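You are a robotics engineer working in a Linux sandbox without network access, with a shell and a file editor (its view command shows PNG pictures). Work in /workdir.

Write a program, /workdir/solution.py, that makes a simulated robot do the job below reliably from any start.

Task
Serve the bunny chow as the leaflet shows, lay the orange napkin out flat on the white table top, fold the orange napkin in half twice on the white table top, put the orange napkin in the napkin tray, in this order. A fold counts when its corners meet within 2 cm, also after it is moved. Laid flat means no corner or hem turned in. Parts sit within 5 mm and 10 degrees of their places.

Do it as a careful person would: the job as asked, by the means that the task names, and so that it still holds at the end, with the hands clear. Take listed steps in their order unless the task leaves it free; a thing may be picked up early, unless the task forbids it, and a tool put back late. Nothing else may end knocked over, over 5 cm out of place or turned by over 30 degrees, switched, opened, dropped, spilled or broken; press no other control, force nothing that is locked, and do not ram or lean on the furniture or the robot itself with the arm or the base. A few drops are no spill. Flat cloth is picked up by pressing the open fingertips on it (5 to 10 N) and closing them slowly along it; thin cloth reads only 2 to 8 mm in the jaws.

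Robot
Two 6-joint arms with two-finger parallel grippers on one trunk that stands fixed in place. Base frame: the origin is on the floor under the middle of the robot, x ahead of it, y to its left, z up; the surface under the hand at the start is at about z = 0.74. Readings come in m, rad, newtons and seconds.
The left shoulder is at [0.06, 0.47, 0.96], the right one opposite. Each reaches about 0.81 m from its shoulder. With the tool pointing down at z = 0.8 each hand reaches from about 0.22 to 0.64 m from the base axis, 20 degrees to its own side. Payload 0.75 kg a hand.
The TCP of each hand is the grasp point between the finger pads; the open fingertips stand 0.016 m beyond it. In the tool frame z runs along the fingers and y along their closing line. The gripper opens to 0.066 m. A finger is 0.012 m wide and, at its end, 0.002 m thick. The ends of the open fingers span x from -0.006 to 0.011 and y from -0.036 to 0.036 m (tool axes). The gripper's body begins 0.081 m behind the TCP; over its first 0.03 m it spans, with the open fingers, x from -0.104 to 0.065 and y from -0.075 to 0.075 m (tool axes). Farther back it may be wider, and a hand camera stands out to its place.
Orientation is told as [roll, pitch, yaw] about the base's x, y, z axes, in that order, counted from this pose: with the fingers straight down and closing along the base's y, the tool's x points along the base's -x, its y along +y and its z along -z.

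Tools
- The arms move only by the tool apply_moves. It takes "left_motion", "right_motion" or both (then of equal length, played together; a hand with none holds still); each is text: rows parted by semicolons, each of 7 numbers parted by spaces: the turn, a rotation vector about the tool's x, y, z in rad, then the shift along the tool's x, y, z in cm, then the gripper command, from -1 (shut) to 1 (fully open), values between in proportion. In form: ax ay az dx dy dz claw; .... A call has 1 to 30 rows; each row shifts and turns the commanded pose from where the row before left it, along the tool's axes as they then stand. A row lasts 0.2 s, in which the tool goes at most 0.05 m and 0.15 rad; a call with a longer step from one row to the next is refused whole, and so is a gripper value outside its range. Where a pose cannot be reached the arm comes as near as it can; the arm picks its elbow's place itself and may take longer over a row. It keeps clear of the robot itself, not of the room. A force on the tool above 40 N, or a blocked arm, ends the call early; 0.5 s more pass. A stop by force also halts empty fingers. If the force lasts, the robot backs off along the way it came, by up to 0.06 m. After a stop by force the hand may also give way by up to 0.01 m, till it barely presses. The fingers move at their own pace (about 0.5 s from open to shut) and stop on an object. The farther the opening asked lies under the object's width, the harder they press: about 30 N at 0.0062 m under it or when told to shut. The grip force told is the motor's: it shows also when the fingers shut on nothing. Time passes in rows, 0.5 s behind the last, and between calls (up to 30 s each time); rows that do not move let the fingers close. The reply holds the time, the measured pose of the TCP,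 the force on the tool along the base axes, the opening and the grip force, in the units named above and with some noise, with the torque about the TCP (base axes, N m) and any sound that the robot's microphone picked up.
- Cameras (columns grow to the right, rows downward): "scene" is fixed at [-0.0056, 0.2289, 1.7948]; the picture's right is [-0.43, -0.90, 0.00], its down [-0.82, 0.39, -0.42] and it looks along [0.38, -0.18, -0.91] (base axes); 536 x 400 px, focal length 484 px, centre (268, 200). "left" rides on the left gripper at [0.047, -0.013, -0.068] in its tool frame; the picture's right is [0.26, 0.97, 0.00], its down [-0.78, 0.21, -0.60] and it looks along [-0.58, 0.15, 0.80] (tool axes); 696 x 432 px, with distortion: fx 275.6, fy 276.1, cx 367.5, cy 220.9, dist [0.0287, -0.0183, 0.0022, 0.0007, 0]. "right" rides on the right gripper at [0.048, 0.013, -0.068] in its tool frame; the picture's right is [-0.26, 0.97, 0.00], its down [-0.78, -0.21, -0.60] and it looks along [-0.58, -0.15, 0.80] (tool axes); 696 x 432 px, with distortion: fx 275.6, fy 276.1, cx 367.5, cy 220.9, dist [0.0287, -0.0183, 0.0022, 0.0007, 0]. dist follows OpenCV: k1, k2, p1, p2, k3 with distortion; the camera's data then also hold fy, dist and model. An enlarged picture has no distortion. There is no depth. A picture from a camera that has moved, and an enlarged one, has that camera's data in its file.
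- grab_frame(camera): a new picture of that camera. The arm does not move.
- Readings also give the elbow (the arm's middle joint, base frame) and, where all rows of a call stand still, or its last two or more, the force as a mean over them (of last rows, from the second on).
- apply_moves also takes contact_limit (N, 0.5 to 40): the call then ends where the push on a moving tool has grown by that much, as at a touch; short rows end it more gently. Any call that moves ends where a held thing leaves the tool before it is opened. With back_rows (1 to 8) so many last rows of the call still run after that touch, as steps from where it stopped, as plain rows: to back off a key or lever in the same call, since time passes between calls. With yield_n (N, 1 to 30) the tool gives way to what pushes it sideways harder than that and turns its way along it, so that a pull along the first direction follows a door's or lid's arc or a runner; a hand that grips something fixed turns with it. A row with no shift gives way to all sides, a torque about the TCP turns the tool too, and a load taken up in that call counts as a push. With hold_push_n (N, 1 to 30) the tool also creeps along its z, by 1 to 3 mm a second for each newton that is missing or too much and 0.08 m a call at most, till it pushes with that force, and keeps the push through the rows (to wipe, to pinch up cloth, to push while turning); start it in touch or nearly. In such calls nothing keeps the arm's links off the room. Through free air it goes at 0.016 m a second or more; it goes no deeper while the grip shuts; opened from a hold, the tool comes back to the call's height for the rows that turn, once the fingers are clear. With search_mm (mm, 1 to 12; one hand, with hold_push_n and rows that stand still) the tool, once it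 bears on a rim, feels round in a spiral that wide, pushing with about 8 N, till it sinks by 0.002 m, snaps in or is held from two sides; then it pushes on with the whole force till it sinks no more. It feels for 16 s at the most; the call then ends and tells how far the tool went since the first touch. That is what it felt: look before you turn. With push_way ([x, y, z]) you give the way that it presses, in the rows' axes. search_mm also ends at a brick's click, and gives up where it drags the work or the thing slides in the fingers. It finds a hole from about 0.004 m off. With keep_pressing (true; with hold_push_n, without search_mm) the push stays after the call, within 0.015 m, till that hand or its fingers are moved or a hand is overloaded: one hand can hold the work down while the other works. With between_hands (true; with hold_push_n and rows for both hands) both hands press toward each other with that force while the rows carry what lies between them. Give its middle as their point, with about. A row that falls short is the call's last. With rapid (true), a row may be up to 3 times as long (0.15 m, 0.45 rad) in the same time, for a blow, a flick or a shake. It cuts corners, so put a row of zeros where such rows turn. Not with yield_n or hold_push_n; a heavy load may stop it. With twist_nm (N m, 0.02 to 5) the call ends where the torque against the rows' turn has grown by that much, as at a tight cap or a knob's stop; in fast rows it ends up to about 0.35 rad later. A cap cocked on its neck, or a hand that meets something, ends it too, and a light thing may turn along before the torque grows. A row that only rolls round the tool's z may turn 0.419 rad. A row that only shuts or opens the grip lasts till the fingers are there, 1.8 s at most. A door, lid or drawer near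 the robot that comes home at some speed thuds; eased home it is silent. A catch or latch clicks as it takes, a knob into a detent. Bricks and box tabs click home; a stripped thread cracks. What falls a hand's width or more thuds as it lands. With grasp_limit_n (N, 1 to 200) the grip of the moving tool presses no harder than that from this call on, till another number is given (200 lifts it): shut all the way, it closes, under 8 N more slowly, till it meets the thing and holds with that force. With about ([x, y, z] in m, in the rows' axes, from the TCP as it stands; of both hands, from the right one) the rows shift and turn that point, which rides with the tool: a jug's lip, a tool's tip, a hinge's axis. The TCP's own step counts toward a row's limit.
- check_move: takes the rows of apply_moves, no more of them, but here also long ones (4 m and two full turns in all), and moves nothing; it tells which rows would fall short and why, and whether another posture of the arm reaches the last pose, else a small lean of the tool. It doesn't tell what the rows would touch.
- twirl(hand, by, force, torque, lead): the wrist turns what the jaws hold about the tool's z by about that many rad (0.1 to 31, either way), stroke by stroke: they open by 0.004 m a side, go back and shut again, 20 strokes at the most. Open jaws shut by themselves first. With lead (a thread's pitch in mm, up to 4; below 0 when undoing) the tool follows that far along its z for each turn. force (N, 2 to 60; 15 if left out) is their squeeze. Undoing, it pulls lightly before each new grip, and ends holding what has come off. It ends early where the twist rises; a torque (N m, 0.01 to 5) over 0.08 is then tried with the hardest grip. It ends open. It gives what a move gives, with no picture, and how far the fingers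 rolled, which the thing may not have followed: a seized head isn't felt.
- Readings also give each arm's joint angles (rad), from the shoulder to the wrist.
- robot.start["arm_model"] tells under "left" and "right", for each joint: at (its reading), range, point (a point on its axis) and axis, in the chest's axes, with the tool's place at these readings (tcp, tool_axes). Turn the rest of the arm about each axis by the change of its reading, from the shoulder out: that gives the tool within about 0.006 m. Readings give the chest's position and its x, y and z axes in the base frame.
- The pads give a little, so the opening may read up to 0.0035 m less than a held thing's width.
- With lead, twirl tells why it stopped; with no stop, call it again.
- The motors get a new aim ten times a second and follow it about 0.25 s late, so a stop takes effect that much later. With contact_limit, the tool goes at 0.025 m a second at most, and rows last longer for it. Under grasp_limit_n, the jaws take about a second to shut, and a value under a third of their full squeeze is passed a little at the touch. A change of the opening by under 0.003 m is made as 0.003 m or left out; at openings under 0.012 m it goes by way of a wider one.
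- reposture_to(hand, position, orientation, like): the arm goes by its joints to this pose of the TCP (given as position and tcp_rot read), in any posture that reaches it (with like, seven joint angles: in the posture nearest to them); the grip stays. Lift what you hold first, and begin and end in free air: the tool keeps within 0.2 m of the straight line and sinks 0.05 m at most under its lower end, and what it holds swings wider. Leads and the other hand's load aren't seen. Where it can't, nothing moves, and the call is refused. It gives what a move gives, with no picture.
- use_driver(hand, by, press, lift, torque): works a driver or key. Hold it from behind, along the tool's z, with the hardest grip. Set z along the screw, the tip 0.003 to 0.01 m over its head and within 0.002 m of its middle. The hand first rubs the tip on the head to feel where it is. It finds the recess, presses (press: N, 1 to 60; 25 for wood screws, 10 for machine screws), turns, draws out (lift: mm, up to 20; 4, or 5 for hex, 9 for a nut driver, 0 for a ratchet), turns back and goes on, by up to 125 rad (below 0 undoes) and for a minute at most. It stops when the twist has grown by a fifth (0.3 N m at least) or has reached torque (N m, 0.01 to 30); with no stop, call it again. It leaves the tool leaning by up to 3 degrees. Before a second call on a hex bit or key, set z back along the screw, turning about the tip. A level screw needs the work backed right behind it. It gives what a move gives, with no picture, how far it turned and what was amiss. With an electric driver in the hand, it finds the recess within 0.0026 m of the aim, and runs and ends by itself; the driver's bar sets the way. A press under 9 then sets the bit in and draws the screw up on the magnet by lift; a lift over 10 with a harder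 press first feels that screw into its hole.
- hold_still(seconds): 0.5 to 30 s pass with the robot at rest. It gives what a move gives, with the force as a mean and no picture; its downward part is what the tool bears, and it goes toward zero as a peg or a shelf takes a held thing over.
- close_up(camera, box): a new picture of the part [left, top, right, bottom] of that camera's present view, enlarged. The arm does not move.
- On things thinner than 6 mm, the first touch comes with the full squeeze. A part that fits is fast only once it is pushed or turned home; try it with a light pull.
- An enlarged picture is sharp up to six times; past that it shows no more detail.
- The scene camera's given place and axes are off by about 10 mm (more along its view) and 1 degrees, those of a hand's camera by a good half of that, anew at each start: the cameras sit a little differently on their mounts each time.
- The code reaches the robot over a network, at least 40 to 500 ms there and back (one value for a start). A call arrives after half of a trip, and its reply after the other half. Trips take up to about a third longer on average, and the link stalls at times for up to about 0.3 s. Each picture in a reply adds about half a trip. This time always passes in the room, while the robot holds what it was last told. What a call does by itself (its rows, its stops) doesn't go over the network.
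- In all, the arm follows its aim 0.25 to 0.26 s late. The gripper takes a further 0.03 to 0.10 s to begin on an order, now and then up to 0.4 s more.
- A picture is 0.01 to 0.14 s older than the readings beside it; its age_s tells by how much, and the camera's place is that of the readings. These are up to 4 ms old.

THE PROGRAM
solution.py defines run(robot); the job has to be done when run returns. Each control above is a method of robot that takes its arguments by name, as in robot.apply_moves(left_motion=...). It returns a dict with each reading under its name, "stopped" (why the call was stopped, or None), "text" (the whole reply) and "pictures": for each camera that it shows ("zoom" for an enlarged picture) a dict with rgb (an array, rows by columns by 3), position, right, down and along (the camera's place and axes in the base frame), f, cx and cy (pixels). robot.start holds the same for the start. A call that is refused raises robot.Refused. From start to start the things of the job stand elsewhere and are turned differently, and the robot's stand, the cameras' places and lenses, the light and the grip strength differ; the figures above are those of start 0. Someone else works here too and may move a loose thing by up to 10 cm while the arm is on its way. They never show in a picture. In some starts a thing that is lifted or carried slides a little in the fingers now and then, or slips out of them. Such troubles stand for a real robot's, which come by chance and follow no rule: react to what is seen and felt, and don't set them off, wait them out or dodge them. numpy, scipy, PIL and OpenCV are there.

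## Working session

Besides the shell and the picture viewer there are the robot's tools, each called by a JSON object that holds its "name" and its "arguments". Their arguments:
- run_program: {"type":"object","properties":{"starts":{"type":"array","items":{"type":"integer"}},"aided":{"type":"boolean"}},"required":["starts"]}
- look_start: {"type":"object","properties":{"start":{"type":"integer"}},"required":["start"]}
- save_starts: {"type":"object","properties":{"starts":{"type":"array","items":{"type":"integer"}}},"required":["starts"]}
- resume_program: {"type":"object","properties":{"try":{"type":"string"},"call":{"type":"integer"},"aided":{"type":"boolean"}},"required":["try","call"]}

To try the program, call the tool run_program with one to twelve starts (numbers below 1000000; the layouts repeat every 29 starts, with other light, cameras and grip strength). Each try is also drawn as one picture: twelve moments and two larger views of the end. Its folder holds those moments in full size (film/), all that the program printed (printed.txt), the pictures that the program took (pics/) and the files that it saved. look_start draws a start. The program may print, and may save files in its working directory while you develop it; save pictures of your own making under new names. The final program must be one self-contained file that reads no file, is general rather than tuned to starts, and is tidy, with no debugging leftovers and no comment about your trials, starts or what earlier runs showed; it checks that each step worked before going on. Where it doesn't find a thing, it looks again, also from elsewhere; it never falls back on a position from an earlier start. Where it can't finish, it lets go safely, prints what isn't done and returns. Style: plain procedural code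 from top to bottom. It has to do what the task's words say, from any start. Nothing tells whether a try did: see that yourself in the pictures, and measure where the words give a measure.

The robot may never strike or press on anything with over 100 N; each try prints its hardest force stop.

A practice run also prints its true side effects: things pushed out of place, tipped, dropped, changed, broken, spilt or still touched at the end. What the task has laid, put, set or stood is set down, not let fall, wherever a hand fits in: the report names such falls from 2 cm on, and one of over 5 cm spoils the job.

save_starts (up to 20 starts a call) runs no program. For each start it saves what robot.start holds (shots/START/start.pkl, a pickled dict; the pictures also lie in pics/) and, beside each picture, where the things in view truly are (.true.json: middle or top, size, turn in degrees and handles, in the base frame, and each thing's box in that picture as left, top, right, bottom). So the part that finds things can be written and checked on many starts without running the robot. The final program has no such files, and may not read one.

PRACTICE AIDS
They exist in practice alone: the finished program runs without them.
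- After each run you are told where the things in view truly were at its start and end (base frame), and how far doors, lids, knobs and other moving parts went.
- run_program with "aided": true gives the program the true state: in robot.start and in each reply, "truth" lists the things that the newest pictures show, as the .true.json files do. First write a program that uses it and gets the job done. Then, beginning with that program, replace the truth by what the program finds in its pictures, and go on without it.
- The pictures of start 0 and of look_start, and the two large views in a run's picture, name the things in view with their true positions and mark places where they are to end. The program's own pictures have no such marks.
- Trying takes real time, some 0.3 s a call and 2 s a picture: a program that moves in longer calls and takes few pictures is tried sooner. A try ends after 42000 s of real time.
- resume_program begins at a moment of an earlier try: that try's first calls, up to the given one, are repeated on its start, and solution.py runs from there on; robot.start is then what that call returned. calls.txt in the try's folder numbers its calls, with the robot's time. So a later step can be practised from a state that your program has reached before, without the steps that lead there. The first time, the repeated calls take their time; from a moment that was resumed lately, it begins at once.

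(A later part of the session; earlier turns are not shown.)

```bash
cd /workdir && cat e76.py && wc -l src/*.py && for s in 101 102 103 104 105 106 107 108 109 111 112 114; do echo "== $s"; grep -E "PATH|hang|low|^F2|^T |pat|iron|open|up " runs/191_start$s/dev.txt | cut -c1-220; done
```

```text
MOST_LIFTS=4
_aas=aim_at_seat;_wig=wiggle;_srv=serve
def aim_at_seat(name,*a):
    r=_aas(name,*a);_DEV['off']=False
    if r and name=='spoon' and not _DEV.get('spoiled') and START()%4==0:
        _DEV['spoiled']=_DEV['off']=True;r[0][:2]+=laid((-.008,0),np.r_[0,0,PLACE['board'][2]])
    return r
def wiggle(h):
    if not _DEV['off']: _wig(h)
def serve(name):
    r=_srv(name)
    if not r: say('SERVE FAILED',name)
    return r or name=='spoon'
def frame():
    """near right corner and the way to the open end"""
    v=look_at('right',cloth_box()[:2],.3);m=cloth_box()[:2];JOB['cloth']=find_cloth([v],m-.3,m+.3,.002)
    b=cloth_box();a,s=own_frame(b,JOB['cloth']).T;s0=s[a<a.min()+.025].min()
    return np.r_[laid([a[np.abs(s-s0-.025)<.012].min(),s0],b),b[2]]
def pat():
    f=frame();P=[cloth_pose('right',laid([x,.014],f),0.,f[2]+np.pi/2,.024)[0] for x in (.024,.036,.06)]
    hover({'right':P[0]});glide({'right':raised(P[0],.04)},pace=.015,opening=.024)
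    for p in P:
        lower({'right':p},[.024,.01,.003]);press(['right'],5.,.01);rel('   pat z %.0f F %.0f'%((where('right')[2]-TABLE)*1e3,push_felt('right')))
        glide({'right':raised(p,.028)},pace=.015)
    lift_off(['right']);rel('T pat')
def iron(tilt):
    f=frame();d=way(f[2]);h='right';P=[tipped(cloth_pose(h,laid([x,.016],f),0.,f[2]+np.pi/2,.03)[0],-d,tilt) for x in (.013,.055)]
    hover({h:P[0]})
    for p in P:
        glide({h:raised(p,.035)},pace=.015,opening=.012)
        lower({h:p},[.024,.01,.003]);press([h],5.,.01);rel('   iron z %.0f F %.0f'%((where(h)[2]-TABLE)*1e3,push_felt(h)))
        play({h:np.r_[ARM[h]['goal'],.012]+np.linspace(.1,1,10)[:,None]*np.r_[.029*d,.027*tilt,0,0,0,.054]});rel('   open z %.0f F %.0f g %.0f'%((where(h)[2]-TABLE)*1e3,push_felt(h),gap(h)*1e3))
        glide({h:raised(where(h),.035)},pace=.015);rel('   ironed')
    lift_off([h]);rel('T iron %.2f'%tilt)
def rehang():
    f=frame();h='right';d=way(f[2])
    flat=ridge_pose(h,laid([.008,.06],f),f[2],1)
    grip=raised(tipped(flat,-d,.35),ASTRIDE/2*np.sin(.35))
    over=ridge_pose(h,[.505,np.clip(flat[1],-.05,-.03)],0.,1)
    route=np.vstack([raised(flat,.165),route_of(over,way(np.pi),LAYING[2])]);print('   rehang cost',route_cost(h,[grip,*route]))
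    hover({h:grip});glide({h:raised(grip,.04)},pace=.015,opening=ASTRIDE);lower({h:grip},[.022,.01,.003]);press([h],3.,.006)
    shut([h]);rel('   regripped');lay_down({h:route},way(np.pi));rel('T rehang')
def fold2(views,choosy):
    corners=spread_corners(views)
    sides={hand:np.r_[(near+far)/2,heading(far-near)] for hand,(near,far) in zip(HANDS,corners[[[1,0],[2,3]],:2])}
    stack('FOLD 2',-way(sides['left'][2]));grips,held=take_middles(views,sides,2);ends('pinched')
    if not held or not (lifts_evenly(grips,2) or holds(HANDS) and not choosy):
        if grips: smooth_down(grips)
        return False
    span=hands_span()+.002;y=np.clip(corners[:,1].mean(),-.02,JOB['spot'][1]);at={h:np.r_[where(h)[:2],grips[h][2:]] for h in HANDS}
    for z in (.085,.115):
        glide({h:raised(at[h],z) for h in HANDS},pace=.015);stack('   up %.0f'%(z*1e3));JOB['tag']='lifted';look('right');JOB['tag']=None
    first={h:raised(at[h],.165) for h in HANDS}
    for k,name in enumerate(['TAT','AT'][START()%2]):
        x,fw,steps=(.52,way(np.pi),LAYING[2]) if name=='T' else (.288,way(0.),LAYING[2]-[0,0,.22])
        R={h:np.vstack([first[h],route_of(ridge_pose(h,[x,y+SIDE[h]*span/2],0.,2),fw,steps)]) for h in HANDS}
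        print('PATH',name,[round(route_cost(h,R[h][1:])) for h in HANDS])
        if name=='T' and k: break
        draw_down(R);glide({h:r[[-3,-5]] for h,r in R.items()},pace=.015);first={h:raised(r[-5],.035) for h,r in R.items()}
    lay_down(R,fw);rel('F2');checkpoint('f2');return True
def do_napkin():
    JOB['spot']=napkin_spot();make_room()
    views=lay_flat()
    if views is None or JOB['reply']['time']>900: return
    JOB['offsets']=stripe_offsets(views)
    if not fold(views,1,False): return
    see_napkin();shift_napkin(0.,-np.pi/2)
    for k in range(2):
        views=smooth_strip()
        if views is None: return
        if fold2(views,k==0 and JOB['reply']['time']<900): break
    else: return
    T=dict(P=pat,I=lambda:iron(.04),R=rehang)
    for t in ['PIR','IPR'][START()//2%2]:
        if JOB['reply']['time']<1150: T[t]()
def clear_hands(): pass
   294 src/p1_arms.py
   449 src/p2_sight.py
   165 src/p3_survey.py
   126 src/p4_room.py
   543 src/p5_serve.py
    73 src/p6_board.py
   370 src/p7_napkin.py
   330 src/p8_fold.py
   104 src/p9_run.py
  2454 total
== 101
LAY share 0.291 slack 205 [0.76 0.39 0.49 0.58] 466,178,0 434,91,17 500,50,1 572,255,1 open 0.31 top 58 d01,12,23,30,02,13 [94, 79, 217, 131, 132, 215]
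LAY share 0.397 slack 202 [0.84 0.   0.89 0.  ] 464,171,0 413,84,18 462,-21,1 619,203,1 open 0.42 top 55 d01,12,23,30,02,13 [102, 117, 274, 158, 192, 239]
 325,172,60 287,-87,55 311,-105,316 318,168,300 open 0.11 top 325 d01,12,23,30,02,13 [262, 263, 274, 240, 377, 355]
 321,182,1 297,-102,1 537,-101,20 549,170,4 open 0.83 top 29 d01,12,23,30,02,13 [285, 241, 272, 228, 357, 371]
LAY share 0.893 slack 26 [0.42 0.88 0.93 0.53] 343,218,1 307,-71,1 577,-111,5 613,164,1 open 0.92 top 17 d01,12,23,30,02,13 [291, 273, 277, 275, 404, 386]
LAY share 0.957 slack 5 [0.69 0.9  0.94 0.8 ] 333,208,1 298,-84,1 585,-115,6 621,175,1 open 0.99 top 14 d01,12,23,30,02,13 [294, 289, 292, 290, 410, 414]
   hang 2>1: -31,-4,4 3>0: 0,2,-1 | z 15 top 165 
   low [10, 11] [0.0018, 0.0017] 2>1: -3,-4,2 3>0: -3,1,1 | z 1 top 22 
   up 85 1>2: 12,-9,0 0>2: -178,-10,0 3>2: -181,-13,0 | z 1 top 78 max 193
   up 115 1>2: 12,-10,0 0>2: -130,-11,0 3>2: -132,-12,0 | z 1 top 107 max 144
PATH A [1, 1]
   hang 1>2: -13,-13,-17 0>2: -18,-18,-16 3>2: -17,-14,-11 | z 33 top 168 max 30
   low [6, 7] [0.0043, 0.0035] 1>2: 7,-14,1 0>2: -5,-20,-1 3>2: -13,-16,-1 | z 2 top 26 max 21
PATH T [203, 203]
   hang 1>2: -3,-17,-17 0>2: -15,-18,-16 3>2: -14,-15,-12 | z 36 top 170 max 28
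   low [10, 13] [0.0036, 0.0035] 1>2: -27,-18,-3 0>2: -26,-16,-3 3>2: -25,-17,-2 | z 4 top 27 max 33
F2 max 33 rel 1,0,-1 1,2,-1 -23,-20,1 c3 [459. -67.   2.] open 0.27 top 19
   pat z 4 F 4 max 33 rel 2,0,-1 2,2,-1 -21,-21,1 c3 [460. -66.   2.] open 0.27 top 20
   pat z 4 F 12 max 33 rel 2,0,0 2,2,-1 -21,-21,1 c3 [456. -71.   2.] open 0.27 top 19
   pat z 4 F 7 max 32 rel 2,1,-1 2,2,-2 -21,-20,1 c3 [453. -76.   3.] open 0.27 top 19
T pat max 33 rel 2,1,0 3,3,-1 -21,-20,1 c3 [449. -82.   2.] open 0.27 top 19
   iron z 4 F 4 max 34 rel 2,1,0 2,3,-1 -22,-21,0 c3 [447. -82.   2.] open 0.26 top 24
   open z 5 F 4 g 66 max 33 rel 3,2,0 3,3,-1 -20,-20,1 c3 [440. -84.   2.] open 0.27 top 23
   ironed max 34 rel 3,1,-1 3,3,-2 -21,-21,0 c3 [443. -83.   3.] open 0.28 top 20
   iron z 4 F 6 max 34 rel 3,1,-1 3,3,-2 -21,-21,0 c3 [443. -83.   3.] open 0.28 top 20
   open z 4 F 8 g 66 max 33 rel 3,2,-1 4,3,-2 -20,-20,0 c3 [437. -81.   3.] open 0.27 top 19
   ironed max 33 rel 3,2,-1 4,3,-2 -20,-20,0 c3 [435. -86.   3.] open 0.27 top 20
T iron 0.04 max 33 rel 3,2,-1 4,3,-2 -20,-20,0 c3 [435. -86.   3.] open 0.27 top 20
   rehang cost 200.14581806311455
   regripped max 34 rel 5,3,-1 6,5,-2 -18,-19,0 c3 [439. -86.   3.] open 0.27 top 20
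   hang 1>2: -26,-20,-3 0>2: -26,-19,-2 3>2: -19,-16,-1 | z 4 top 22 max 33
   low [11] [0.0] 1>2: -26,-20,-3 0>2: -26,-19,-2 3>2: -19,-16,-1 | z 4 top 22 max 33
T rehang max 33 rel 11,6,-1 12,7,-2 -12,-17,1 c3 [433. -88.   3.] open 0.27 top 26
== 102
LAY share 0.302 slack 206 [0.96 0.   0.9  0.  ] 347,209,0 293,140,17 372,46,1 456,261,1 open 0.32 top 63 d01,12,23,30,02,13 [89, 124, 231, 121, 165, 204]
 282,149,57 248,-105,66 276,-107,318 282,163,295 open 0.11 top 330 d01,12,23,30,02,13 [256, 254, 271, 238, 366, 354]
 268,168,1 271,-120,1 506,-105,22 516,160,2 open 0.82 top 34 d01,12,23,30,02,13 [288, 236, 266, 248, 363, 372]
LAY share 0.898 slack 27 [0.9  0.87 0.98 0.45] 266,168,1 270,-119,1 534,-118,8 549,166,3 open 0.92 top 17 d01,12,23,30,02,13 [287, 264, 284, 283, 392, 399]
LAY share 0.928 slack 15 [0.93 0.97 0.97 0.72] 260,176,1 260,-115,1 541,-123,3 551,166,3 open 0.95 top 11 d01,12,23,30,02,13 [291, 281, 289, 291, 410, 405]
LAY share 0.950 slack 7 [0.94 0.95 0.98 0.76] 260,176,1 256,-117,1 544,-122,4 553,171,3 open 0.99 top 9 d01,12,23,30,02,13 [293, 288, 293, 293, 412, 414]
   hang 2>1: -22,4,4 3>0: -3,2,-3 | z 15 top 171 
   low [11, 11] [0.002, 0.0018] 2>1: -2,0,0 3>0: -7,2,3 | z 1 top 23 
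   up 85 1>2: 1,0,-2 0>2: -194,-5,-2 3>2: -184,5,0 | z 3 top 80 max 195
   up 115 1>2: 1,0,0 0>2: -134,-3,0 3>2: -124,8,0 | z 1 top 109 max 135
PATH T [203, 400]
   hang 1>2: -19,-8,-11 0>2: -26,-11,-11 3>2: -24,8,9 | z 31 top 172 max 30
   low [12, 13] [0.0027, 0.0025] 1>2: -19,-11,-1 0>2: -22,-7,2 3>2: -7,4,6 | z 2 top 28 max 23
PATH A [1, 1]
   hang 1>2: -11,-7,-12 0>2: -17,-9,-12 3>2: -22,9,7 | z 30 top 169 max 27
   low [6, 7] [0.0027, 0.0025] 1>2: 4,-4,-2 0>2: -6,-11,-2 3>2: -38,15,-2 | z 3 top 23 max 46
PATH T [203, 400]
   hang 1>2: -12,-7,-10 0>2: -16,-9,-10 3>2: -10,6,10 | z 30 top 171 max 25
   low [12, 12] [0.0027, 0.0025] 1>2: -22,-11,2 0>2: -25,-10,4 3>2: -6,3,4 | z 2 top 29 max 27
F2 max 28 rel 19,15,0 17,18,-1 -6,4,-4 c3 [430. -92.   5.] open 0.27 top 24
   iron z 4 F 4 max 28 rel 18,16,1 16,17,0 -7,3,-3 c3 [431. -91.   4.] open 0.27 top 25
   open z 3 F 2 g 66 max 28 rel 19,18,2 17,21,1 -6,6,-2 c3 [471. -87.   3.] open 0.28 top 25
   ironed max 28 rel 19,17,1 17,21,0 -6,6,-3 c3 [470. -91.   4.] open 0.28 top 24
   iron z 4 F 5 max 28 rel 19,17,1 17,21,0 -6,6,-3 c3 [470. -91.   4.] open 0.28 top 24
   open z 5 F 6 g 66 max 28 rel 18,18,1 17,22,0 -6,7,-3 c3 [464. -95.   4.] open 0.28 top 23
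   ironed max 30 rel 20,19,2 19,23,1 -3,9,-2 c3 [462. -98.   3.] open 0.28 top 23
T iron 0.04 max 30 rel 20,19,2 19,23,1 -3,9,-2 c3 [462. -98.   3.] open 0.28 top 23
   pat z 4 F 4 max 30 rel 20,20,2 18,23,1 -4,9,-2 c3 [463. -97.   3.] open 0.28 top 23
   pat z 4 F 13 max 31 rel 21,20,3 20,24,1 -2,10,-2 c3 [ 458. -102.    3.] open 0.29 top 23
   pat z 5 F 6 max 32 rel 22,20,2 21,24,1 -2,10,-2 c3 [ 454. -106.    3.] open 0.28 top 23
T pat max 33 rel 23,21,3 21,25,1 -1,11,-2 c3 [ 448. -114.    3.] open 0.29 top 22
   rehang cost 200.09051923662503
   regripped max 50 rel 28,23,5 41,29,4 19,14,1 c3 [ 428. -117.    2.] open 0.27 top 24
   hang 1>2: -21,-2,18 0>2: -53,-16,41 3>2: -53,-4,69 | z 3 top 171 max 87
   low [12] [0.0034] 1>2: -41,11,7 0>2: -27,7,9 3>2: -2,14,5 | z 1 top 31 max 44
T rehang max 44 rel 20,18,4 36,18,1 -8,16,-5 c3 [ 397. -127.    6.] open 0.27 top 29
== 103
LAY share 0.361 slack 200 [0.48 0.   0.98 0.  ] 404,288,1 349,258,18 358,135,1 538,260,1 open 0.38 top 54 d01,12,23,30,02,13 [65, 124, 219, 137, 160, 190]
LAY share 0.450 slack 184 [0.   0.   0.95 0.  ] 402,284,1 375,188,3 446,54,1 557,267,1 open 0.47 top 46 d01,12,23,30,02,13 [100, 152, 240, 156, 234, 198]
 300,187,65 276,-84,47 311,-107,315 301,164,306 open 0.1 top 323 d01,12,23,30,02,13 [273, 271, 271, 242, 386, 359]
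 281,180,1 281,-107,1 553,-99,8 522,164,9 open 0.85 top 23 d01,12,23,30,02,13 [287, 272, 265, 242, 390, 363]
LAY share 0.914 slack 33 [0.38 0.56 0.98 0.54] 280,179,1 282,-108,1 568,-104,9 559,159,1 open 0.94 top 15 d01,12,23,30,02,13 [287, 286, 263, 280, 404, 385]
LAY share 0.919 slack 29 [0.   0.   0.99 0.56] 285,175,1 280,-113,1 568,-97,9 569,168,1 open 0.95 top 15 d01,12,23,30,02,13 [288, 289, 265, 284, 393, 403]
LAY share 0.892 slack 35 [0.   0.56 1.   0.63] 294,177,1 286,-107,1 573,-90,8 569,170,2 open 0.91 top 17 d01,12,23,30,02,13 [284, 288, 260, 275, 386, 396]
LAY share 0.896 slack 33 [0.43 0.32 0.93 0.54] 294,180,1 287,-105,1 573,-88,9 568,173,5 open 0.92 top 16 d01,12,23,30,02,13 [285, 287, 261, 274, 387, 395]
LAY share 0.926 slack 38 [0.   0.38 0.96 0.79] 284,189,1 281,-101,2 574,-96,5 567,175,3 open 0.96 top 15 d01,12,23,30,02,13 [290, 293, 271, 283, 407, 397]
LAY share 0.915 slack 31 [0.36 0.31 0.95 0.69] 289,191,1 283,-98,1 574,-88,5 573,185,3 open 0.95 top 16 d01,12,23,30,02,13 [289, 291, 273, 284, 399, 405]
 514,173,314 493,-114,301 518,-102,53 520,172,60 open 0.09 top 323 d01,12,23,30,02,13 [288, 250, 274, 254, 379, 375]
 277,173,22 263,-114,12 516,-104,5 511,179,1 open 0.81 top 30 d01,12,23,30,02,13 [288, 253, 283, 235, 366, 384]
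LAY share 0.827 slack 34 [0.61 0.55 0.84 0.86] 256,172,9 219,-110,1 475,-136,5 509,145,1 open 0.84 top 19 d01,12,23,30,02,13 [285, 257, 283, 255, 378, 386]
LAY share 0.904 slack 18 [0.5  0.65 0.97 0.9 ] 249,190,5 192,-95,1 477,-148,5 516,132,1 open 0.93 top 17 d01,12,23,30,02,13 [291, 290, 283, 273, 408, 396]
LAY share 0.941 slack 12 [0.61 0.76 0.97 0.89] 248,190,5 185,-98,1 476,-148,6 524,139,1 open 0.97 top 15 d01,12,23,30,02,13 [295, 295, 291, 281, 408, 414]
LAY share 0.944 slack 4 [0.76 0.97 0.89 0.82] 254,180,2 249,-116,1 536,-122,6 546,165,1 open 0.96 top 10 d01,12,23,30,02,13 [296, 287, 287, 292, 413, 409]
== 104
LAY share 0.261 slack 225 [0.   0.   0.39 0.76] 482,253,1 525,139,12 536,112,1 575,315,1 open 0.28 top 64 d01,12,23,30,02,13 [122, 31, 207, 112, 151, 183]
LAY share 0.371 slack 206 [0.8 0.  0.  0. ] 484,251,1 464,105,2 470,37,1 618,262,1 open 0.39 top 53 d01,12,23,30,02,13 [147, 68, 269, 134, 214, 220]
 330,168,62 302,-91,55 315,-106,316 319,173,292 open 0.11 top 324 d01,12,23,30,02,13 [261, 262, 280, 230, 374, 355]
 302,183,1 310,-105,1 545,-99,22 550,178,1 open 0.85 top 31 d01,12,23,30,02,13 [288, 236, 278, 248, 373, 371]
LAY share 0.914 slack 23 [0.75 0.89 0.88 0.47] 299,183,1 313,-107,1 581,-109,5 587,180,1 open 0.94 top 18 d01,12,23,30,02,13 [290, 268, 289, 288, 406, 397]
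LAY share 0.951 slack 11 [0.83 0.87 0.95 0.63] 297,179,1 309,-114,1 589,-109,5 588,185,1 open 0.97 top 18 d01,12,23,30,02,13 [293, 280, 294, 291, 410, 409]
   hang 2>1: -8,5,5 3>0: 0,2,-2 | z 18 top 167 
   low [10, 11] [0.002, 0.002] 2>1: 1,4,2 3>0: -4,5,1 | z 1 top 22 
   up 85 1>2: 4,-7,1 0>2: -244,-28,0 3>2: -220,-10,-1 | z 2 top 75 max 248
   up 115 1>2: 5,-20,2 0>2: -189,-27,0 3>2: -165,-10,0 | z 1 top 104 max 195
PATH T [203, 203]
   hang 1>2: 21,-146,-21 0>2: -60,-38,-23 3>2: -15,-7,-2 | z 24 top 170 max 149
   low [11, 10] [0.0025, 0.0022] 1>2: 3,-149,-1 0>2: -50,-61,5 3>2: -7,-7,-1 | z 2 top 29 max 149
PATH A [1, 1]
   hang 1>2: 2,-149,-12 0>2: -46,-45,-13 3>2: -6,-8,0 | z 14 top 164 max 150
   low [5, 5] [0.0022, 0.0022] 1>2: 31,-184,5 0>2: -18,-47,0 3>2: -9,-6,0 | z 1 top 35 max 186
PATH T [203, 203]
   hang 1>2: 12,-156,-18 0>2: -26,-49,-21 3>2: -8,-9,-1 | z 22 top 170 max 157
   low [10, 11] [0.0022, 0.0022] 1>2: -8,-171,-4 0>2: -50,-67,3 3>2: -17,-13,-3 | z 4 top 30 max 171
F2 max 172 rel 39,51,4 -1,159,-1 -14,-13,3 c3 [467. -66.   1.] open 0.34 top 30
   pat z 3 F 4 max 173 rel 42,53,4 1,160,-1 -12,-12,3 c3 [464. -68.   1.] open 0.35 top 30
   pat z 4 F 7 max 174 rel 44,55,4 3,162,-1 -10,-11,2 c3 [462. -70.   1.] open 0.35 top 30
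   pat z 3 F 4 max 174 rel 44,55,4 3,162,-1 -10,-11,2 c3 [462. -70.   1.] open 0.35 top 31
T pat max 176 rel 45,57,4 4,165,-1 -10,-10,2 c3 [460. -73.   1.] open 0.35 top 31
< truncated lines 201-300 >
...02,13 [63, 124, 240, 136, 161, 191]
 304,156,53 279,-110,58 306,-120,318 310,164,310 open 0.08 top 326 d01,12,23,30,02,13 [267, 262, 284, 257, 383, 374]
 297,159,1 304,-129,1 539,-118,24 541,161,14 open 0.83 top 32 d01,12,23,30,02,13 [288, 236, 279, 244, 369, 375]
LAY share 0.915 slack 17 [0.36 0.83 0.93 0.4 ] 297,156,1 310,-133,1 575,-125,10 579,154,4 open 0.94 top 20 d01,12,23,30,02,13 [289, 265, 279, 282, 395, 393]
LAY share 0.932 slack 17 [0.31 0.96 0.92 0.63] 292,164,1 302,-129,1 590,-124,6 576,156,4 open 0.96 top 15 d01,12,23,30,02,13 [293, 288, 280, 284, 414, 395]
LAY share 0.954 slack 7 [0.52 0.93 0.97 0.69] 291,158,1 298,-137,1 593,-126,9 581,160,1 open 0.98 top 11 d01,12,23,30,02,13 [295, 295, 286, 290, 415, 410]
   hang 2>1: -22,4,4 3>0: -1,7,3 | z 19 top 168 
   low [9, 11] [0.0018, 0.0019] 2>1: 0,1,7 3>0: 0,6,2 | z 1 top 21 
   up 85 1>2: -2,3,-6 0>2: -206,2,-8 3>2: -208,-3,-6 | z 9 top 76 max 208
   up 115 1>2: -3,3,-4 0>2: -158,0,-5 3>2: -158,-4,-5 | z 6 top 105 max 159
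PATH T [401, 201]
   hang 1>2: -11,0,-4 0>2: -18,-1,-4 3>2: -27,-3,3 | z 27 top 170 max 28
   low [8, 12] [0.005, 0.0027] 1>2: -14,-9,0 0>2: -12,-7,0 3>2: -12,-10,5 | z 1 top 24 max 16
PATH A [200, 0]
   hang 1>2: -17,-2,-7 0>2: -22,-3,-5 3>2: -25,-5,-1 | z 21 top 164 max 26
   low [4, 6] [0.0048, 0.0027] 1>2: -2,0,-7 0>2: -12,-3,-7 3>2: -20,-1,-7 | z 8 top 25 max 21
PATH T [401, 201]
   hang 1>2: -24,-3,-6 0>2: -26,-1,-4 3>2: -33,-2,3 | z 30 top 171 max 33
   low [9, 13] [0.0048, 0.0027] 1>2: -14,-8,0 0>2: -12,-6,0 3>2: -12,-9,11 | z 1 top 25 max 18
F2 max 16 rel 3,-3,-9 10,3,-12 -3,-5,-12 c3 [456. -88.  13.] open 0.26 top 17
   pat z 3 F 4 max 16 rel 3,-2,-9 10,3,-12 -3,-5,-12 c3 [456. -88.  13.] open 0.26 top 17
   pat z 3 F 11 max 16 rel 2,-2,-9 9,4,-12 -3,-4,-12 c3 [454. -92.  13.] open 0.27 top 17
   pat z 3 F 4 max 16 rel 3,-1,-10 9,5,-12 -3,-3,-12 c3 [451. -96.  13.] open 0.26 top 16
T pat max 16 rel 3,-2,-9 10,4,-12 -2,-4,-12 c3 [ 444. -103.   13.] open 0.27 top 16
   iron z 3 F 8 max 17 rel 4,-2,-10 11,4,-13 -1,-4,-13 c3 [ 443. -103.   14.] open 0.27 top 16
   open z 4 F 7 g 66 max 17 rel 4,-1,-10 11,4,-13 0,-3,-13 c3 [ 436. -105.   14.] open 0.27 top 15
   ironed max 17 rel 4,-2,-10 11,4,-13 0,-3,-13 c3 [ 440. -104.   14.] open 0.27 top 16
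   iron z 2 F 5 max 18 rel 5,-2,-10 12,4,-13 1,-3,-13 c3 [ 439. -104.   14.] open 0.27 top 16
   open z 3 F 7 g 66 max 18 rel 5,-1,-10 11,5,-13 0,-3,-13 c3 [ 432. -103.   14.] open 0.27 top 15
   ironed max 18 rel 5,-1,-10 11,5,-13 1,-3,-13 c3 [ 434. -105.   14.] open 0.26 top 15
T iron 0.04 max 18 rel 5,-1,-10 11,5,-13 1,-3,-13 c3 [ 434. -105.   14.] open 0.26 top 15
   rehang cost 2.452122112056038
   regripped max 18 rel 5,-1,-10 11,5,-13 0,-4,-13 c3 [ 437. -104.   14.] open 0.27 top 15
   hang 1>2: -12,-8,0 0>2: -5,-2,3 3>2: 0,-3,13 | z 1 top 15 max 18
   low [8] [0.0] 1>2: -12,-8,0 0>2: -5,-2,3 3>2: 0,-3,13 | z 1 top 15 max 18
T rehang max 18 rel 5,-1,-10 12,5,-13 1,-3,-13 c3 [ 429. -107.   14.] open 0.27 top 15
== 109
LAY share 0.291 slack 220 [0.81 0.   0.79 0.  ] 404,67,0 370,8,6 425,-100,6 503,92,1 open 0.31 top 62 d01,12,23,30,02,13 [68, 121, 207, 102, 168, 157]
 308,175,49 287,-89,53 306,-91,316 324,136,282 open 0.1 top 324 d01,12,23,30,02,13 [265, 264, 230, 237, 377, 323]
 279,193,1 285,-95,1 531,-86,12 539,139,1 open 0.87 top 29 d01,12,23,30,02,13 [288, 246, 225, 266, 376, 345]
LAY share 0.912 slack 34 [0.7  0.87 0.95 0.64] 308,217,1 283,-73,1 565,-96,9 584,151,1 open 0.94 top 14 d01,12,23,30,02,13 [291, 283, 248, 284, 405, 375]
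LAY share 0.944 slack 17 [0.65 0.9  0.95 0.75] 305,210,1 275,-81,1 568,-102,7 584,160,1 open 0.97 top 14 d01,12,23,30,02,13 [293, 294, 263, 283, 408, 392]
LAY share 0.948 slack 17 [0.66 0.89 0.96 0.76] 300,203,1 274,-88,1 567,-102,7 581,161,1 open 0.98 top 13 d01,12,23,30,02,13 [292, 293, 263, 284, 405, 395]
LAY share 0.956 slack 16 [0.63 0.93 0.95 0.86] 298,208,1 274,-87,2 568,-107,5 581,158,1 open 0.99 top 12 d01,12,23,30,02,13 [296, 295, 265, 287, 415, 393]
   hang 2>1: -23,-3,2 3>0: -1,8,-3 | z 16 top 165 
   low [10, 9] [0.0017, 0.0019] 2>1: 1,-1,5 3>0: -5,3,3 | z 2 top 21 
   up 85 1>2: 0,2,-5 0>2: -197,-4,-5 3>2: -194,-3,-2 | z 6 top 79 max 197
   up 115 1>2: -1,1,-3 0>2: -145,1,-3 3>2: -142,2,0 | z 4 top 107 max 145
PATH A [1, 1]
   hang 1>2: -26,0,-10 0>2: -35,-2,-9 3>2: -34,8,10 | z 26 top 165 max 36
   low [5, 5] [0.0023, 0.0025] 1>2: 1,1,-5 0>2: -8,-3,-6 3>2: -27,7,-6 | z 7 top 23 max 28
PATH T [203, 203]
   hang 1>2: -15,-2,-7 0>2: -22,-2,-7 3>2: -22,4,10 | z 26 top 168 max 24
   low [10, 13] [0.0023, 0.0023] 1>2: -14,-6,0 0>2: -17,-4,0 3>2: -7,-2,3 | z 1 top 26 max 18
F2 max 26 rel 10,4,-2 7,6,-2 -14,-5,-2 c3 [452. -82.   3.] open 0.26 top 26
   pat z 2 F 6 max 26 rel 9,4,-2 6,6,-2 -15,-5,-2 c3 [453. -82.   3.] open 0.27 top 21
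   pat z 3 F 10 max 27 rel 10,4,-3 7,6,-3 -15,-5,-3 c3 [450. -85.   4.] open 0.26 top 20
   pat z 2 F 4 max 27 rel 10,4,-2 7,7,-2 -15,-5,-2 c3 [447. -89.   3.] open 0.27 top 21
T pat max 26 rel 10,3,-2 7,6,-2 -15,-6,-2 c3 [442. -95.   3.] open 0.27 top 21
   iron z 2 F 6 max 26 rel 10,3,-2 7,6,-2 -15,-6,-2 c3 [442. -95.   3.] open 0.26 top 21
   open z 3 F 7 g 66 max 26 rel 10,4,-2 6,7,-2 -15,-5,-2 c3 [435. -98.   3.] open 0.27 top 21
   ironed max 25 rel 10,4,-2 8,6,-2 -14,-6,-2 c3 [435. -98.   3.] open 0.27 top 21
   iron z 2 F 6 max 25 rel 10,4,-2 8,7,-2 -14,-6,-2 c3 [434. -99.   3.] open 0.27 top 21
   open z 3 F 7 g 66 max 25 rel 8,4,-1 5,7,-1 -16,-4,-1 c3 [ 430. -101.    2.] open 0.26 top 21
   ironed max 26 rel 10,4,-2 6,7,-2 -15,-6,-2 c3 [ 426. -105.    3.] open 0.27 top 21
T iron 0.04 max 26 rel 10,4,-2 6,7,-2 -15,-6,-2 c3 [ 426. -105.    3.] open 0.27 top 21
   rehang cost 201.62833129283473
   regripped max 26 rel 10,4,-2 6,7,-2 -15,-6,-2 c3 [ 426. -105.    3.] open 0.27 top 21
   hang 1>2: -23,-9,0 0>2: -25,-5,0 3>2: -15,-3,2 | z 1 top 21 max 26
   low [14] [0.0] 1>2: -23,-9,0 0>2: -25,-5,0 3>2: -15,-3,2 | z 1 top 21 max 26
T rehang max 26 rel 11,5,-2 7,8,-2 -14,-4,-2 c3 [ 425. -106.    3.] open 0.27 top 21
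== 111
LAY share 0.299 slack 227 [0.9  0.   0.85 0.  ] 435,68,0 382,-13,3 426,-80,1 549,125,1 open 0.32 top 72 d01,12,23,30,02,13 [97, 80, 239, 127, 148, 217]
 317,161,60 278,-98,41 320,-126,310 322,145,306 open 0.09 top 322 d01,12,23,30,02,13 [263, 274, 271, 247, 381, 362]
 301,179,1 276,-105,1 550,-123,2 553,144,12 open 0.86 top 28 d01,12,23,30,02,13 [285, 275, 267, 255, 391, 373]
LAY share 0.909 slack 25 [0.81 0.78 0.98 0.84] 314,189,1 280,-95,1 569,-128,1 583,154,1 open 0.94 top 10 d01,12,23,30,02,13 [286, 291, 282, 271, 407, 392]
LAY share 0.949 slack 5 [0.82 0.86 0.93 0.77] 301,182,1 273,-108,1 569,-130,1 590,161,1 open 0.99 top 8 d01,12,23,30,02,13 [291, 297, 292, 290, 411, 416]
   hang 2>1: -28,2,5 3>0: -1,-2,1 | z 13 top 166 
   low [11, 6] [0.0019, 0.0019] 2>1: 0,-2,1 3>0: -2,-1,0 | z 1 top 21 
   up 85 1>2: 13,-6,1 0>2: -194,-22,0 3>2: -184,-15,0 | z 1 top 78 max 208
   up 115 1>2: 15,-9,-1 0>2: -144,-19,-1 3>2: -136,-11,-1 | z 2 top 106 max 160
PATH A [1, 1]
   hang 1>2: -16,-19,-31 0>2: -28,-16,-26 3>2: -31,-10,-18 | z 44 top 165 max 41
   low [6, 5] [0.0024, 0.0024] 1>2: 24,-20,4 0>2: 14,-16,0 3>2: -8,-6,0 | z 1 top 23 max 35
PATH T [201, 203]
   hang 1>2: -16,-18,-28 0>2: -27,-14,-25 3>2: -27,-13,-16 | z 47 top 170 max 40
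   low [11, 9] [0.0024, 0.0024] 1>2: -44,-20,0 0>2: -45,-15,0 3>2: -42,-17,1 | z 1 top 25 max 48
F2 max 51 rel 6,1,-1 3,6,-1 -39,-23,-1 c3 [468. -78.   2.] open 0.27 top 17
   iron z 4 F 5 max 51 rel 6,1,-1 3,5,-1 -39,-22,-1 c3 [468. -78.   2.] open 0.26 top 17
   open z 2 F 2 g 66 max 53 rel 7,2,-1 3,7,-1 -40,-22,-1 c3 [506. -58.   2.] open 0.27 top 18
   ironed max 53 rel 8,3,-1 4,7,-1 -38,-22,-1 c3 [503. -64.   2.] open 0.27 top 17
   iron z 4 F 5 max 53 rel 9,3,-1 3,7,-1 -39,-20,-1 c3 [503. -65.   2.] open 0.27 top 17
   open z 5 F 4 g 66 max 53 rel 8,2,-1 3,7,-1 -39,-21,-1 c3 [501. -64.   2.] open 0.26 top 17
   ironed max 52 rel 9,3,-1 4,7,-1 -39,-20,-1 c3 [499. -66.   2.] open 0.27 top 17
T iron 0.04 max 52 rel 9,3,-1 4,7,-1 -39,-20,-1 c3 [499. -66.   2.] open 0.27 top 17
   pat z 4 F 5 max 53 rel 9,3,-1 3,7,-1 -40,-20,-1 c3 [500. -66.   2.] open 0.27 top 17
   pat z 6 F 9 max 53 rel 10,4,-1 4,7,-1 -38,-20,-1 c3 [494. -73.   2.] open 0.27 top 17
   pat z 3 F 4 max 52 rel 11,3,-2 5,7,-2 -36,-20,-2 c3 [486. -82.   3.] open 0.27 top 17
T pat max 53 rel 11,4,-1 5,8,-1 -37,-20,-1 c3 [480. -91.   2.] open 0.27 top 17
   rehang cost 2.5731954969846544
   regripped max 53 rel 18,7,-2 12,10,-2 -30,-18,-2 c3 [463. -98.   3.] open 0.25 top 22
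   hang 1>2: -25,-9,-13 0>2: -38,-12,-17 3>2: -38,-9,1 | z 38 top 168 max 44
   low [9] [0.0041] 1>2: -30,-22,0 0>2: -35,-23,0 3>2: -19,-23,3 | z 1 top 26 max 42
T rehang max 42 rel 17,4,-2 12,3,-2 -15,-23,-2 c3 [ 435. -101.    3.] open 0.26 top 25
== 112
LAY share 0.243 slack 225 [0.56 0.   0.51 0.9 ] 359,170,0 339,112,11 432,32,1 430,231,1 open 0.26 top 72 d01,12,23,30,02,13 [62, 123, 199, 94, 156, 150]
 316,161,52 298,-106,62 306,-93,324 325,157,284 open 0.11 top 329 d01,12,23,30,02,13 [268, 262, 254, 232, 372, 345]
 282,171,1 303,-117,1 531,-90,17 562,159,2 open 0.86 top 29 d01,12,23,30,02,13 [289, 230, 251, 280, 361, 378]
LAY share 0.883 slack 43 [0.93 0.87 0.94 0.54] 285,172,1 312,-119,1 566,-106,10 574,176,7 open 0.92 top 23 d01,12,23,30,02,13 [292, 254, 282, 289, 395, 395]
LAY share 0.927 slack 19 [0.91 0.92 0.91 0.54] 280,182,1 297,-110,1 573,-109,3 572,182,7 open 0.96 top 12 d01,12,23,30,02,13 [292, 276, 291, 292, 413, 401]
LAY share 0.944 slack 5 [0.89 0.93 0.93 0.67] 279,178,1 293,-117,1 583,-105,2 571,189,7 open 0.99 top 7 d01,12,23,30,02,13 [295, 290, 294, 292, 415, 413]
   hang 2>1: -32,7,7 3>0: -5,3,0 | z 18 top 167 
   low [12, 11] [0.0018, 0.0018] 2>1: 1,1,2 3>0: -2,5,8 | z 1 top 25 
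   up 85 1>2: -1,2,-3 0>2: -199,9,-3 3>2: -195,8,4 | z 4 top 82 max 199
   up 115 1>2: 0,2,0 0>2: -146,8,0 3>2: -143,9,7 | z 1 top 107 max 146
PATH T [201, 203]
   hang 1>2: -27,2,-4 0>2: -29,0,-3 3>2: -39,8,10 | z 28 top 171 max 41
   low [12, 13] [0.0024, 0.0024] 1>2: -23,-13,0 0>2: -24,-9,1 3>2: -24,-11,8 | z 2 top 26 max 27
PATH A [1, 1]
   hang 1>2: -29,-3,-11 0>2: -32,-3,-9 3>2: -56,4,5 | z 27 top 167 max 56
   low [7, 5] [0.0024, 0.0024] 1>2: 0,3,-1 0>2: -18,1,-1 3>2: -56,5,-1 | z 2 top 25 max 56
PATH T [201, 203]
   hang 1>2: -15,4,-1 0>2: -19,3,0 3>2: -35,7,23 | z 23 top 170 max 42
   low [12, 13] [0.0024, 0.0024] 1>2: -9,-1,1 0>2: -9,0,3 3>2: 10,-2,18 | z 1 top 26 max 26
F2 max 25 rel 18,-1,-16 18,1,-17 10,-2,-18 c3 [445. -73.  19.] open 0.27 top 19
   pat z 3 F 5 max 25 rel 18,-1,-16 18,1,-17 10,-2,-18 c3 [447. -71.  19.] open 0.27 top 19
   pat z 3 F 10 max 25 rel 18,-1,-16 18,1,-17 10,-2,-18 c3 [445. -74.  19.] open 0.26 top 19
   pat z 3 F 4 max 24 rel 18,-1,-15 18,1,-16 10,-2,-17 c3 [443. -77.  19.] open 0.27 top 19
T pat max 25 rel 18,-1,-16 18,1,-17 10,-2,-18 c3 [439. -82.  19.] open 0.27 top 19
   iron z 3 F 7 max 25 rel 18,-1,-16 18,1,-17 10,-2,-18 c3 [439. -82.  19.] open 0.27 top 19
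   open z 4 F 7 g 66 max 25 rel 18,-2,-16 18,0,-17 10,-2,-18 c3 [434. -84.  19.] open 0.27 top 19
   ironed max 25 rel 18,-1,-16 18,1,-17 11,-1,-18 c3 [433. -87.  19.] open 0.27 top 19
   iron z 3 F 5 max 25 rel 18,-1,-16 18,1,-17 10,-2,-18 c3 [433. -87.  19.] open 0.27 top 19
   open z 4 F 6 g 66 max 23 rel 16,-1,-15 16,0,-16 8,-2,-17 c3 [431. -87.  18.] open 0.26 top 18
   ironed max 25 rel 18,-1,-16 18,1,-17 10,-2,-18 c3 [429. -90.  19.] open 0.27 top 19
T iron 0.04 max 25 rel 18,-1,-16 18,1,-17 10,-2,-18 c3 [429. -90.  19.] open 0.27 top 19
   rehang cost 202.35313400214739
   regripped max 25 rel 18,0,-16 18,1,-17 10,-1,-18 c3 [430. -90.  19.] open 0.27 top 19
   hang 1>2: -8,-2,1 0>2: -8,0,3 3>2: 10,-1,18 | z 1 top 19 max 25
   low [10] [0.0] 1>2: -8,-2,1 0>2: -8,0,3 3>2: 10,-1,18 | z 1 top 19 max 25
T rehang max 25 rel 18,-1,-15 18,1,-17 10,-1,-18 c3 [430. -90.  19.] open 0.26 top 19
== 114
LAY share 0.282 slack 209 [0.93 0.36 0.92 0.  ] 385,148,0 348,87,27 454,4,1 475,211,1 open 0.3 top 64 d01,12,23,30,02,13 [76, 137, 208, 110, 160, 179]
 280,164,56 251,-104,58 271,-109,322 272,174,294 open 0.09 top 325 d01,12,23,30,02,13 [270, 265, 284, 238, 381, 365]
 258,176,1 258,-112,2 500,-109,29 502,173,1 open 0.84 top 31 d01,12,23,30,02,13 [288, 244, 283, 244, 375, 375]
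LAY share 0.908 slack 27 [0.87 0.84 0.93 0.45] 257,171,1 270,-120,2 535,-117,9 545,172,1 open 0.94 top 22 d01,12,23,30,02,13 [291, 265, 289, 288, 400, 401]
LAY share 0.921 slack 25 [0.85 0.95 0.92 0.49] 252,179,1 262,-115,1 528,-121,7 545,174,1 open 0.96 top 15 d01,12,23,30,02,13 [294, 266, 296, 293, 408, 404]
LAY share 0.947 slack 9 [0.89 0.84 0.96 0.51] 253,178,1 259,-117,1 541,-116,3 546,181,1 open 0.99 top 12 d01,12,23,30,02,13 [295, 282, 297, 293, 412, 414]
   hang 2>1: -13,5,5 3>0: -1,1,0 | z 16 top 168 
   low [12, 11] [0.0024, 0.0016] 2>1: 2,3,1 3>0: -2,2,1 | z 1 top 22 
   up 85 1>2: -1,1,-1 0>2: -203,2,-2 3>2: -190,9,-1 | z 3 top 79 max 203
   up 115 1>2: -1,0,0 0>2: -149,3,0 3>2: -135,9,1 | z 1 top 106 max 149
PATH T [203, 401]
   hang 1>2: -35,-1,-13 0>2: -43,3,-9 3>2: -43,11,8 | z 34 top 169 max 45
   low [11, 12] [0.0016, 0.002] 1>2: -65,-5,1 0>2: -66,7,2 3>2: -51,14,5 | z 0 top 26 max 66
PATH A [0, 1]
   hang 1>2: -32,-9,-22 0>2: -38,-2,-16 3>2: -43,8,0 | z 38 top 164 max 44
   low [5, 8] [0.0016, 0.002] 1>2: 2,3,-14 0>2: -17,2,-14 3>2: -47,24,-14 | z 15 top 22 max 55
PATH T [203, 401]
   hang 1>2: -22,9,-5 0>2: -24,6,-8 3>2: -32,19,16 | z 29 top 170 max 40
   low [10, 15] [0.0016, 0.002] 1>2: -18,1,2 0>2: -22,9,1 3>2: -7,18,13 | z 1 top 28 max 24
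F2 max 26 rel 13,10,-13 8,17,-12 -12,14,-13 c3 [446. -86.  14.] open 0.28 top 21
   iron z 4 F 5 max 27 rel 12,10,-12 7,16,-12 -14,14,-12 c3 [448. -86.  13.] open 0.28 top 22
   open z 3 F 4 g 66 max 32 rel 14,11,-7 7,17,-7 -18,13,-7 c3 [494. -66.   8.] open 0.27 top 21
   ironed max 30 rel 13,11,-9 7,17,-9 -17,14,-9 c3 [495. -69.  10.] open 0.28 top 21
   iron z 4 F 4 max 31 rel 14,11,-9 8,18,-9 -17,14,-9 c3 [495. -69.  10.] open 0.28 top 21
   open z 3 F 5 g 66 max 31 rel 13,11,-7 7,18,-7 -18,14,-7 c3 [541. -47.   8.] open 0.27 top 20
   ironed max 29 rel 13,10,-11 8,17,-11 -15,14,-11 c3 [540. -53.  12.] open 0.28 top 20
T iron 0.04 max 29 rel 13,10,-11 8,17,-11 -15,14,-11 c3 [540. -53.  12.] open 0.28 top 20
   pat z 4 F 5 max 29 rel 14,11,-10 8,17,-10 -15,14,-10 c3 [540. -53.  11.] open 0.28 top 20
   pat z 4 F 7 max 21 rel 15,10,-5 10,18,-6 -3,18,-6 c3 [535. -62.   7.] open 0.28 top 20
   pat z 6 F 6 max 23 rel 17,11,1 13,19,-1 3,18,-3 c3 [529. -70.   4.] open 0.28 top 20
T pat max 22 rel 16,10,4 12,18,2 3,19,0 c3 [519. -83.   1.] open 0.28 top 20
   rehang cost 2.519861265590703
   regripped max 23 rel 16,10,3 13,18,2 3,19,0 c3 [518. -83.   1.] open 0.28 top 20
   hang 1>2: 65,-18,-10 0>2: 67,-9,-8 3>2: -12,3,-3 | z 11 top 163 max 80
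   low [13] [0.0016] 1>2: 19,-38,-1 0>2: 23,-29,0 3>2: 3,10,1 | z 2 top 61 max 50
T rehang max 51 rel -29,34,0 -27,43,-2 1,8,0 c3 [ 448. -118.    2.] open 0.23 top 61
```

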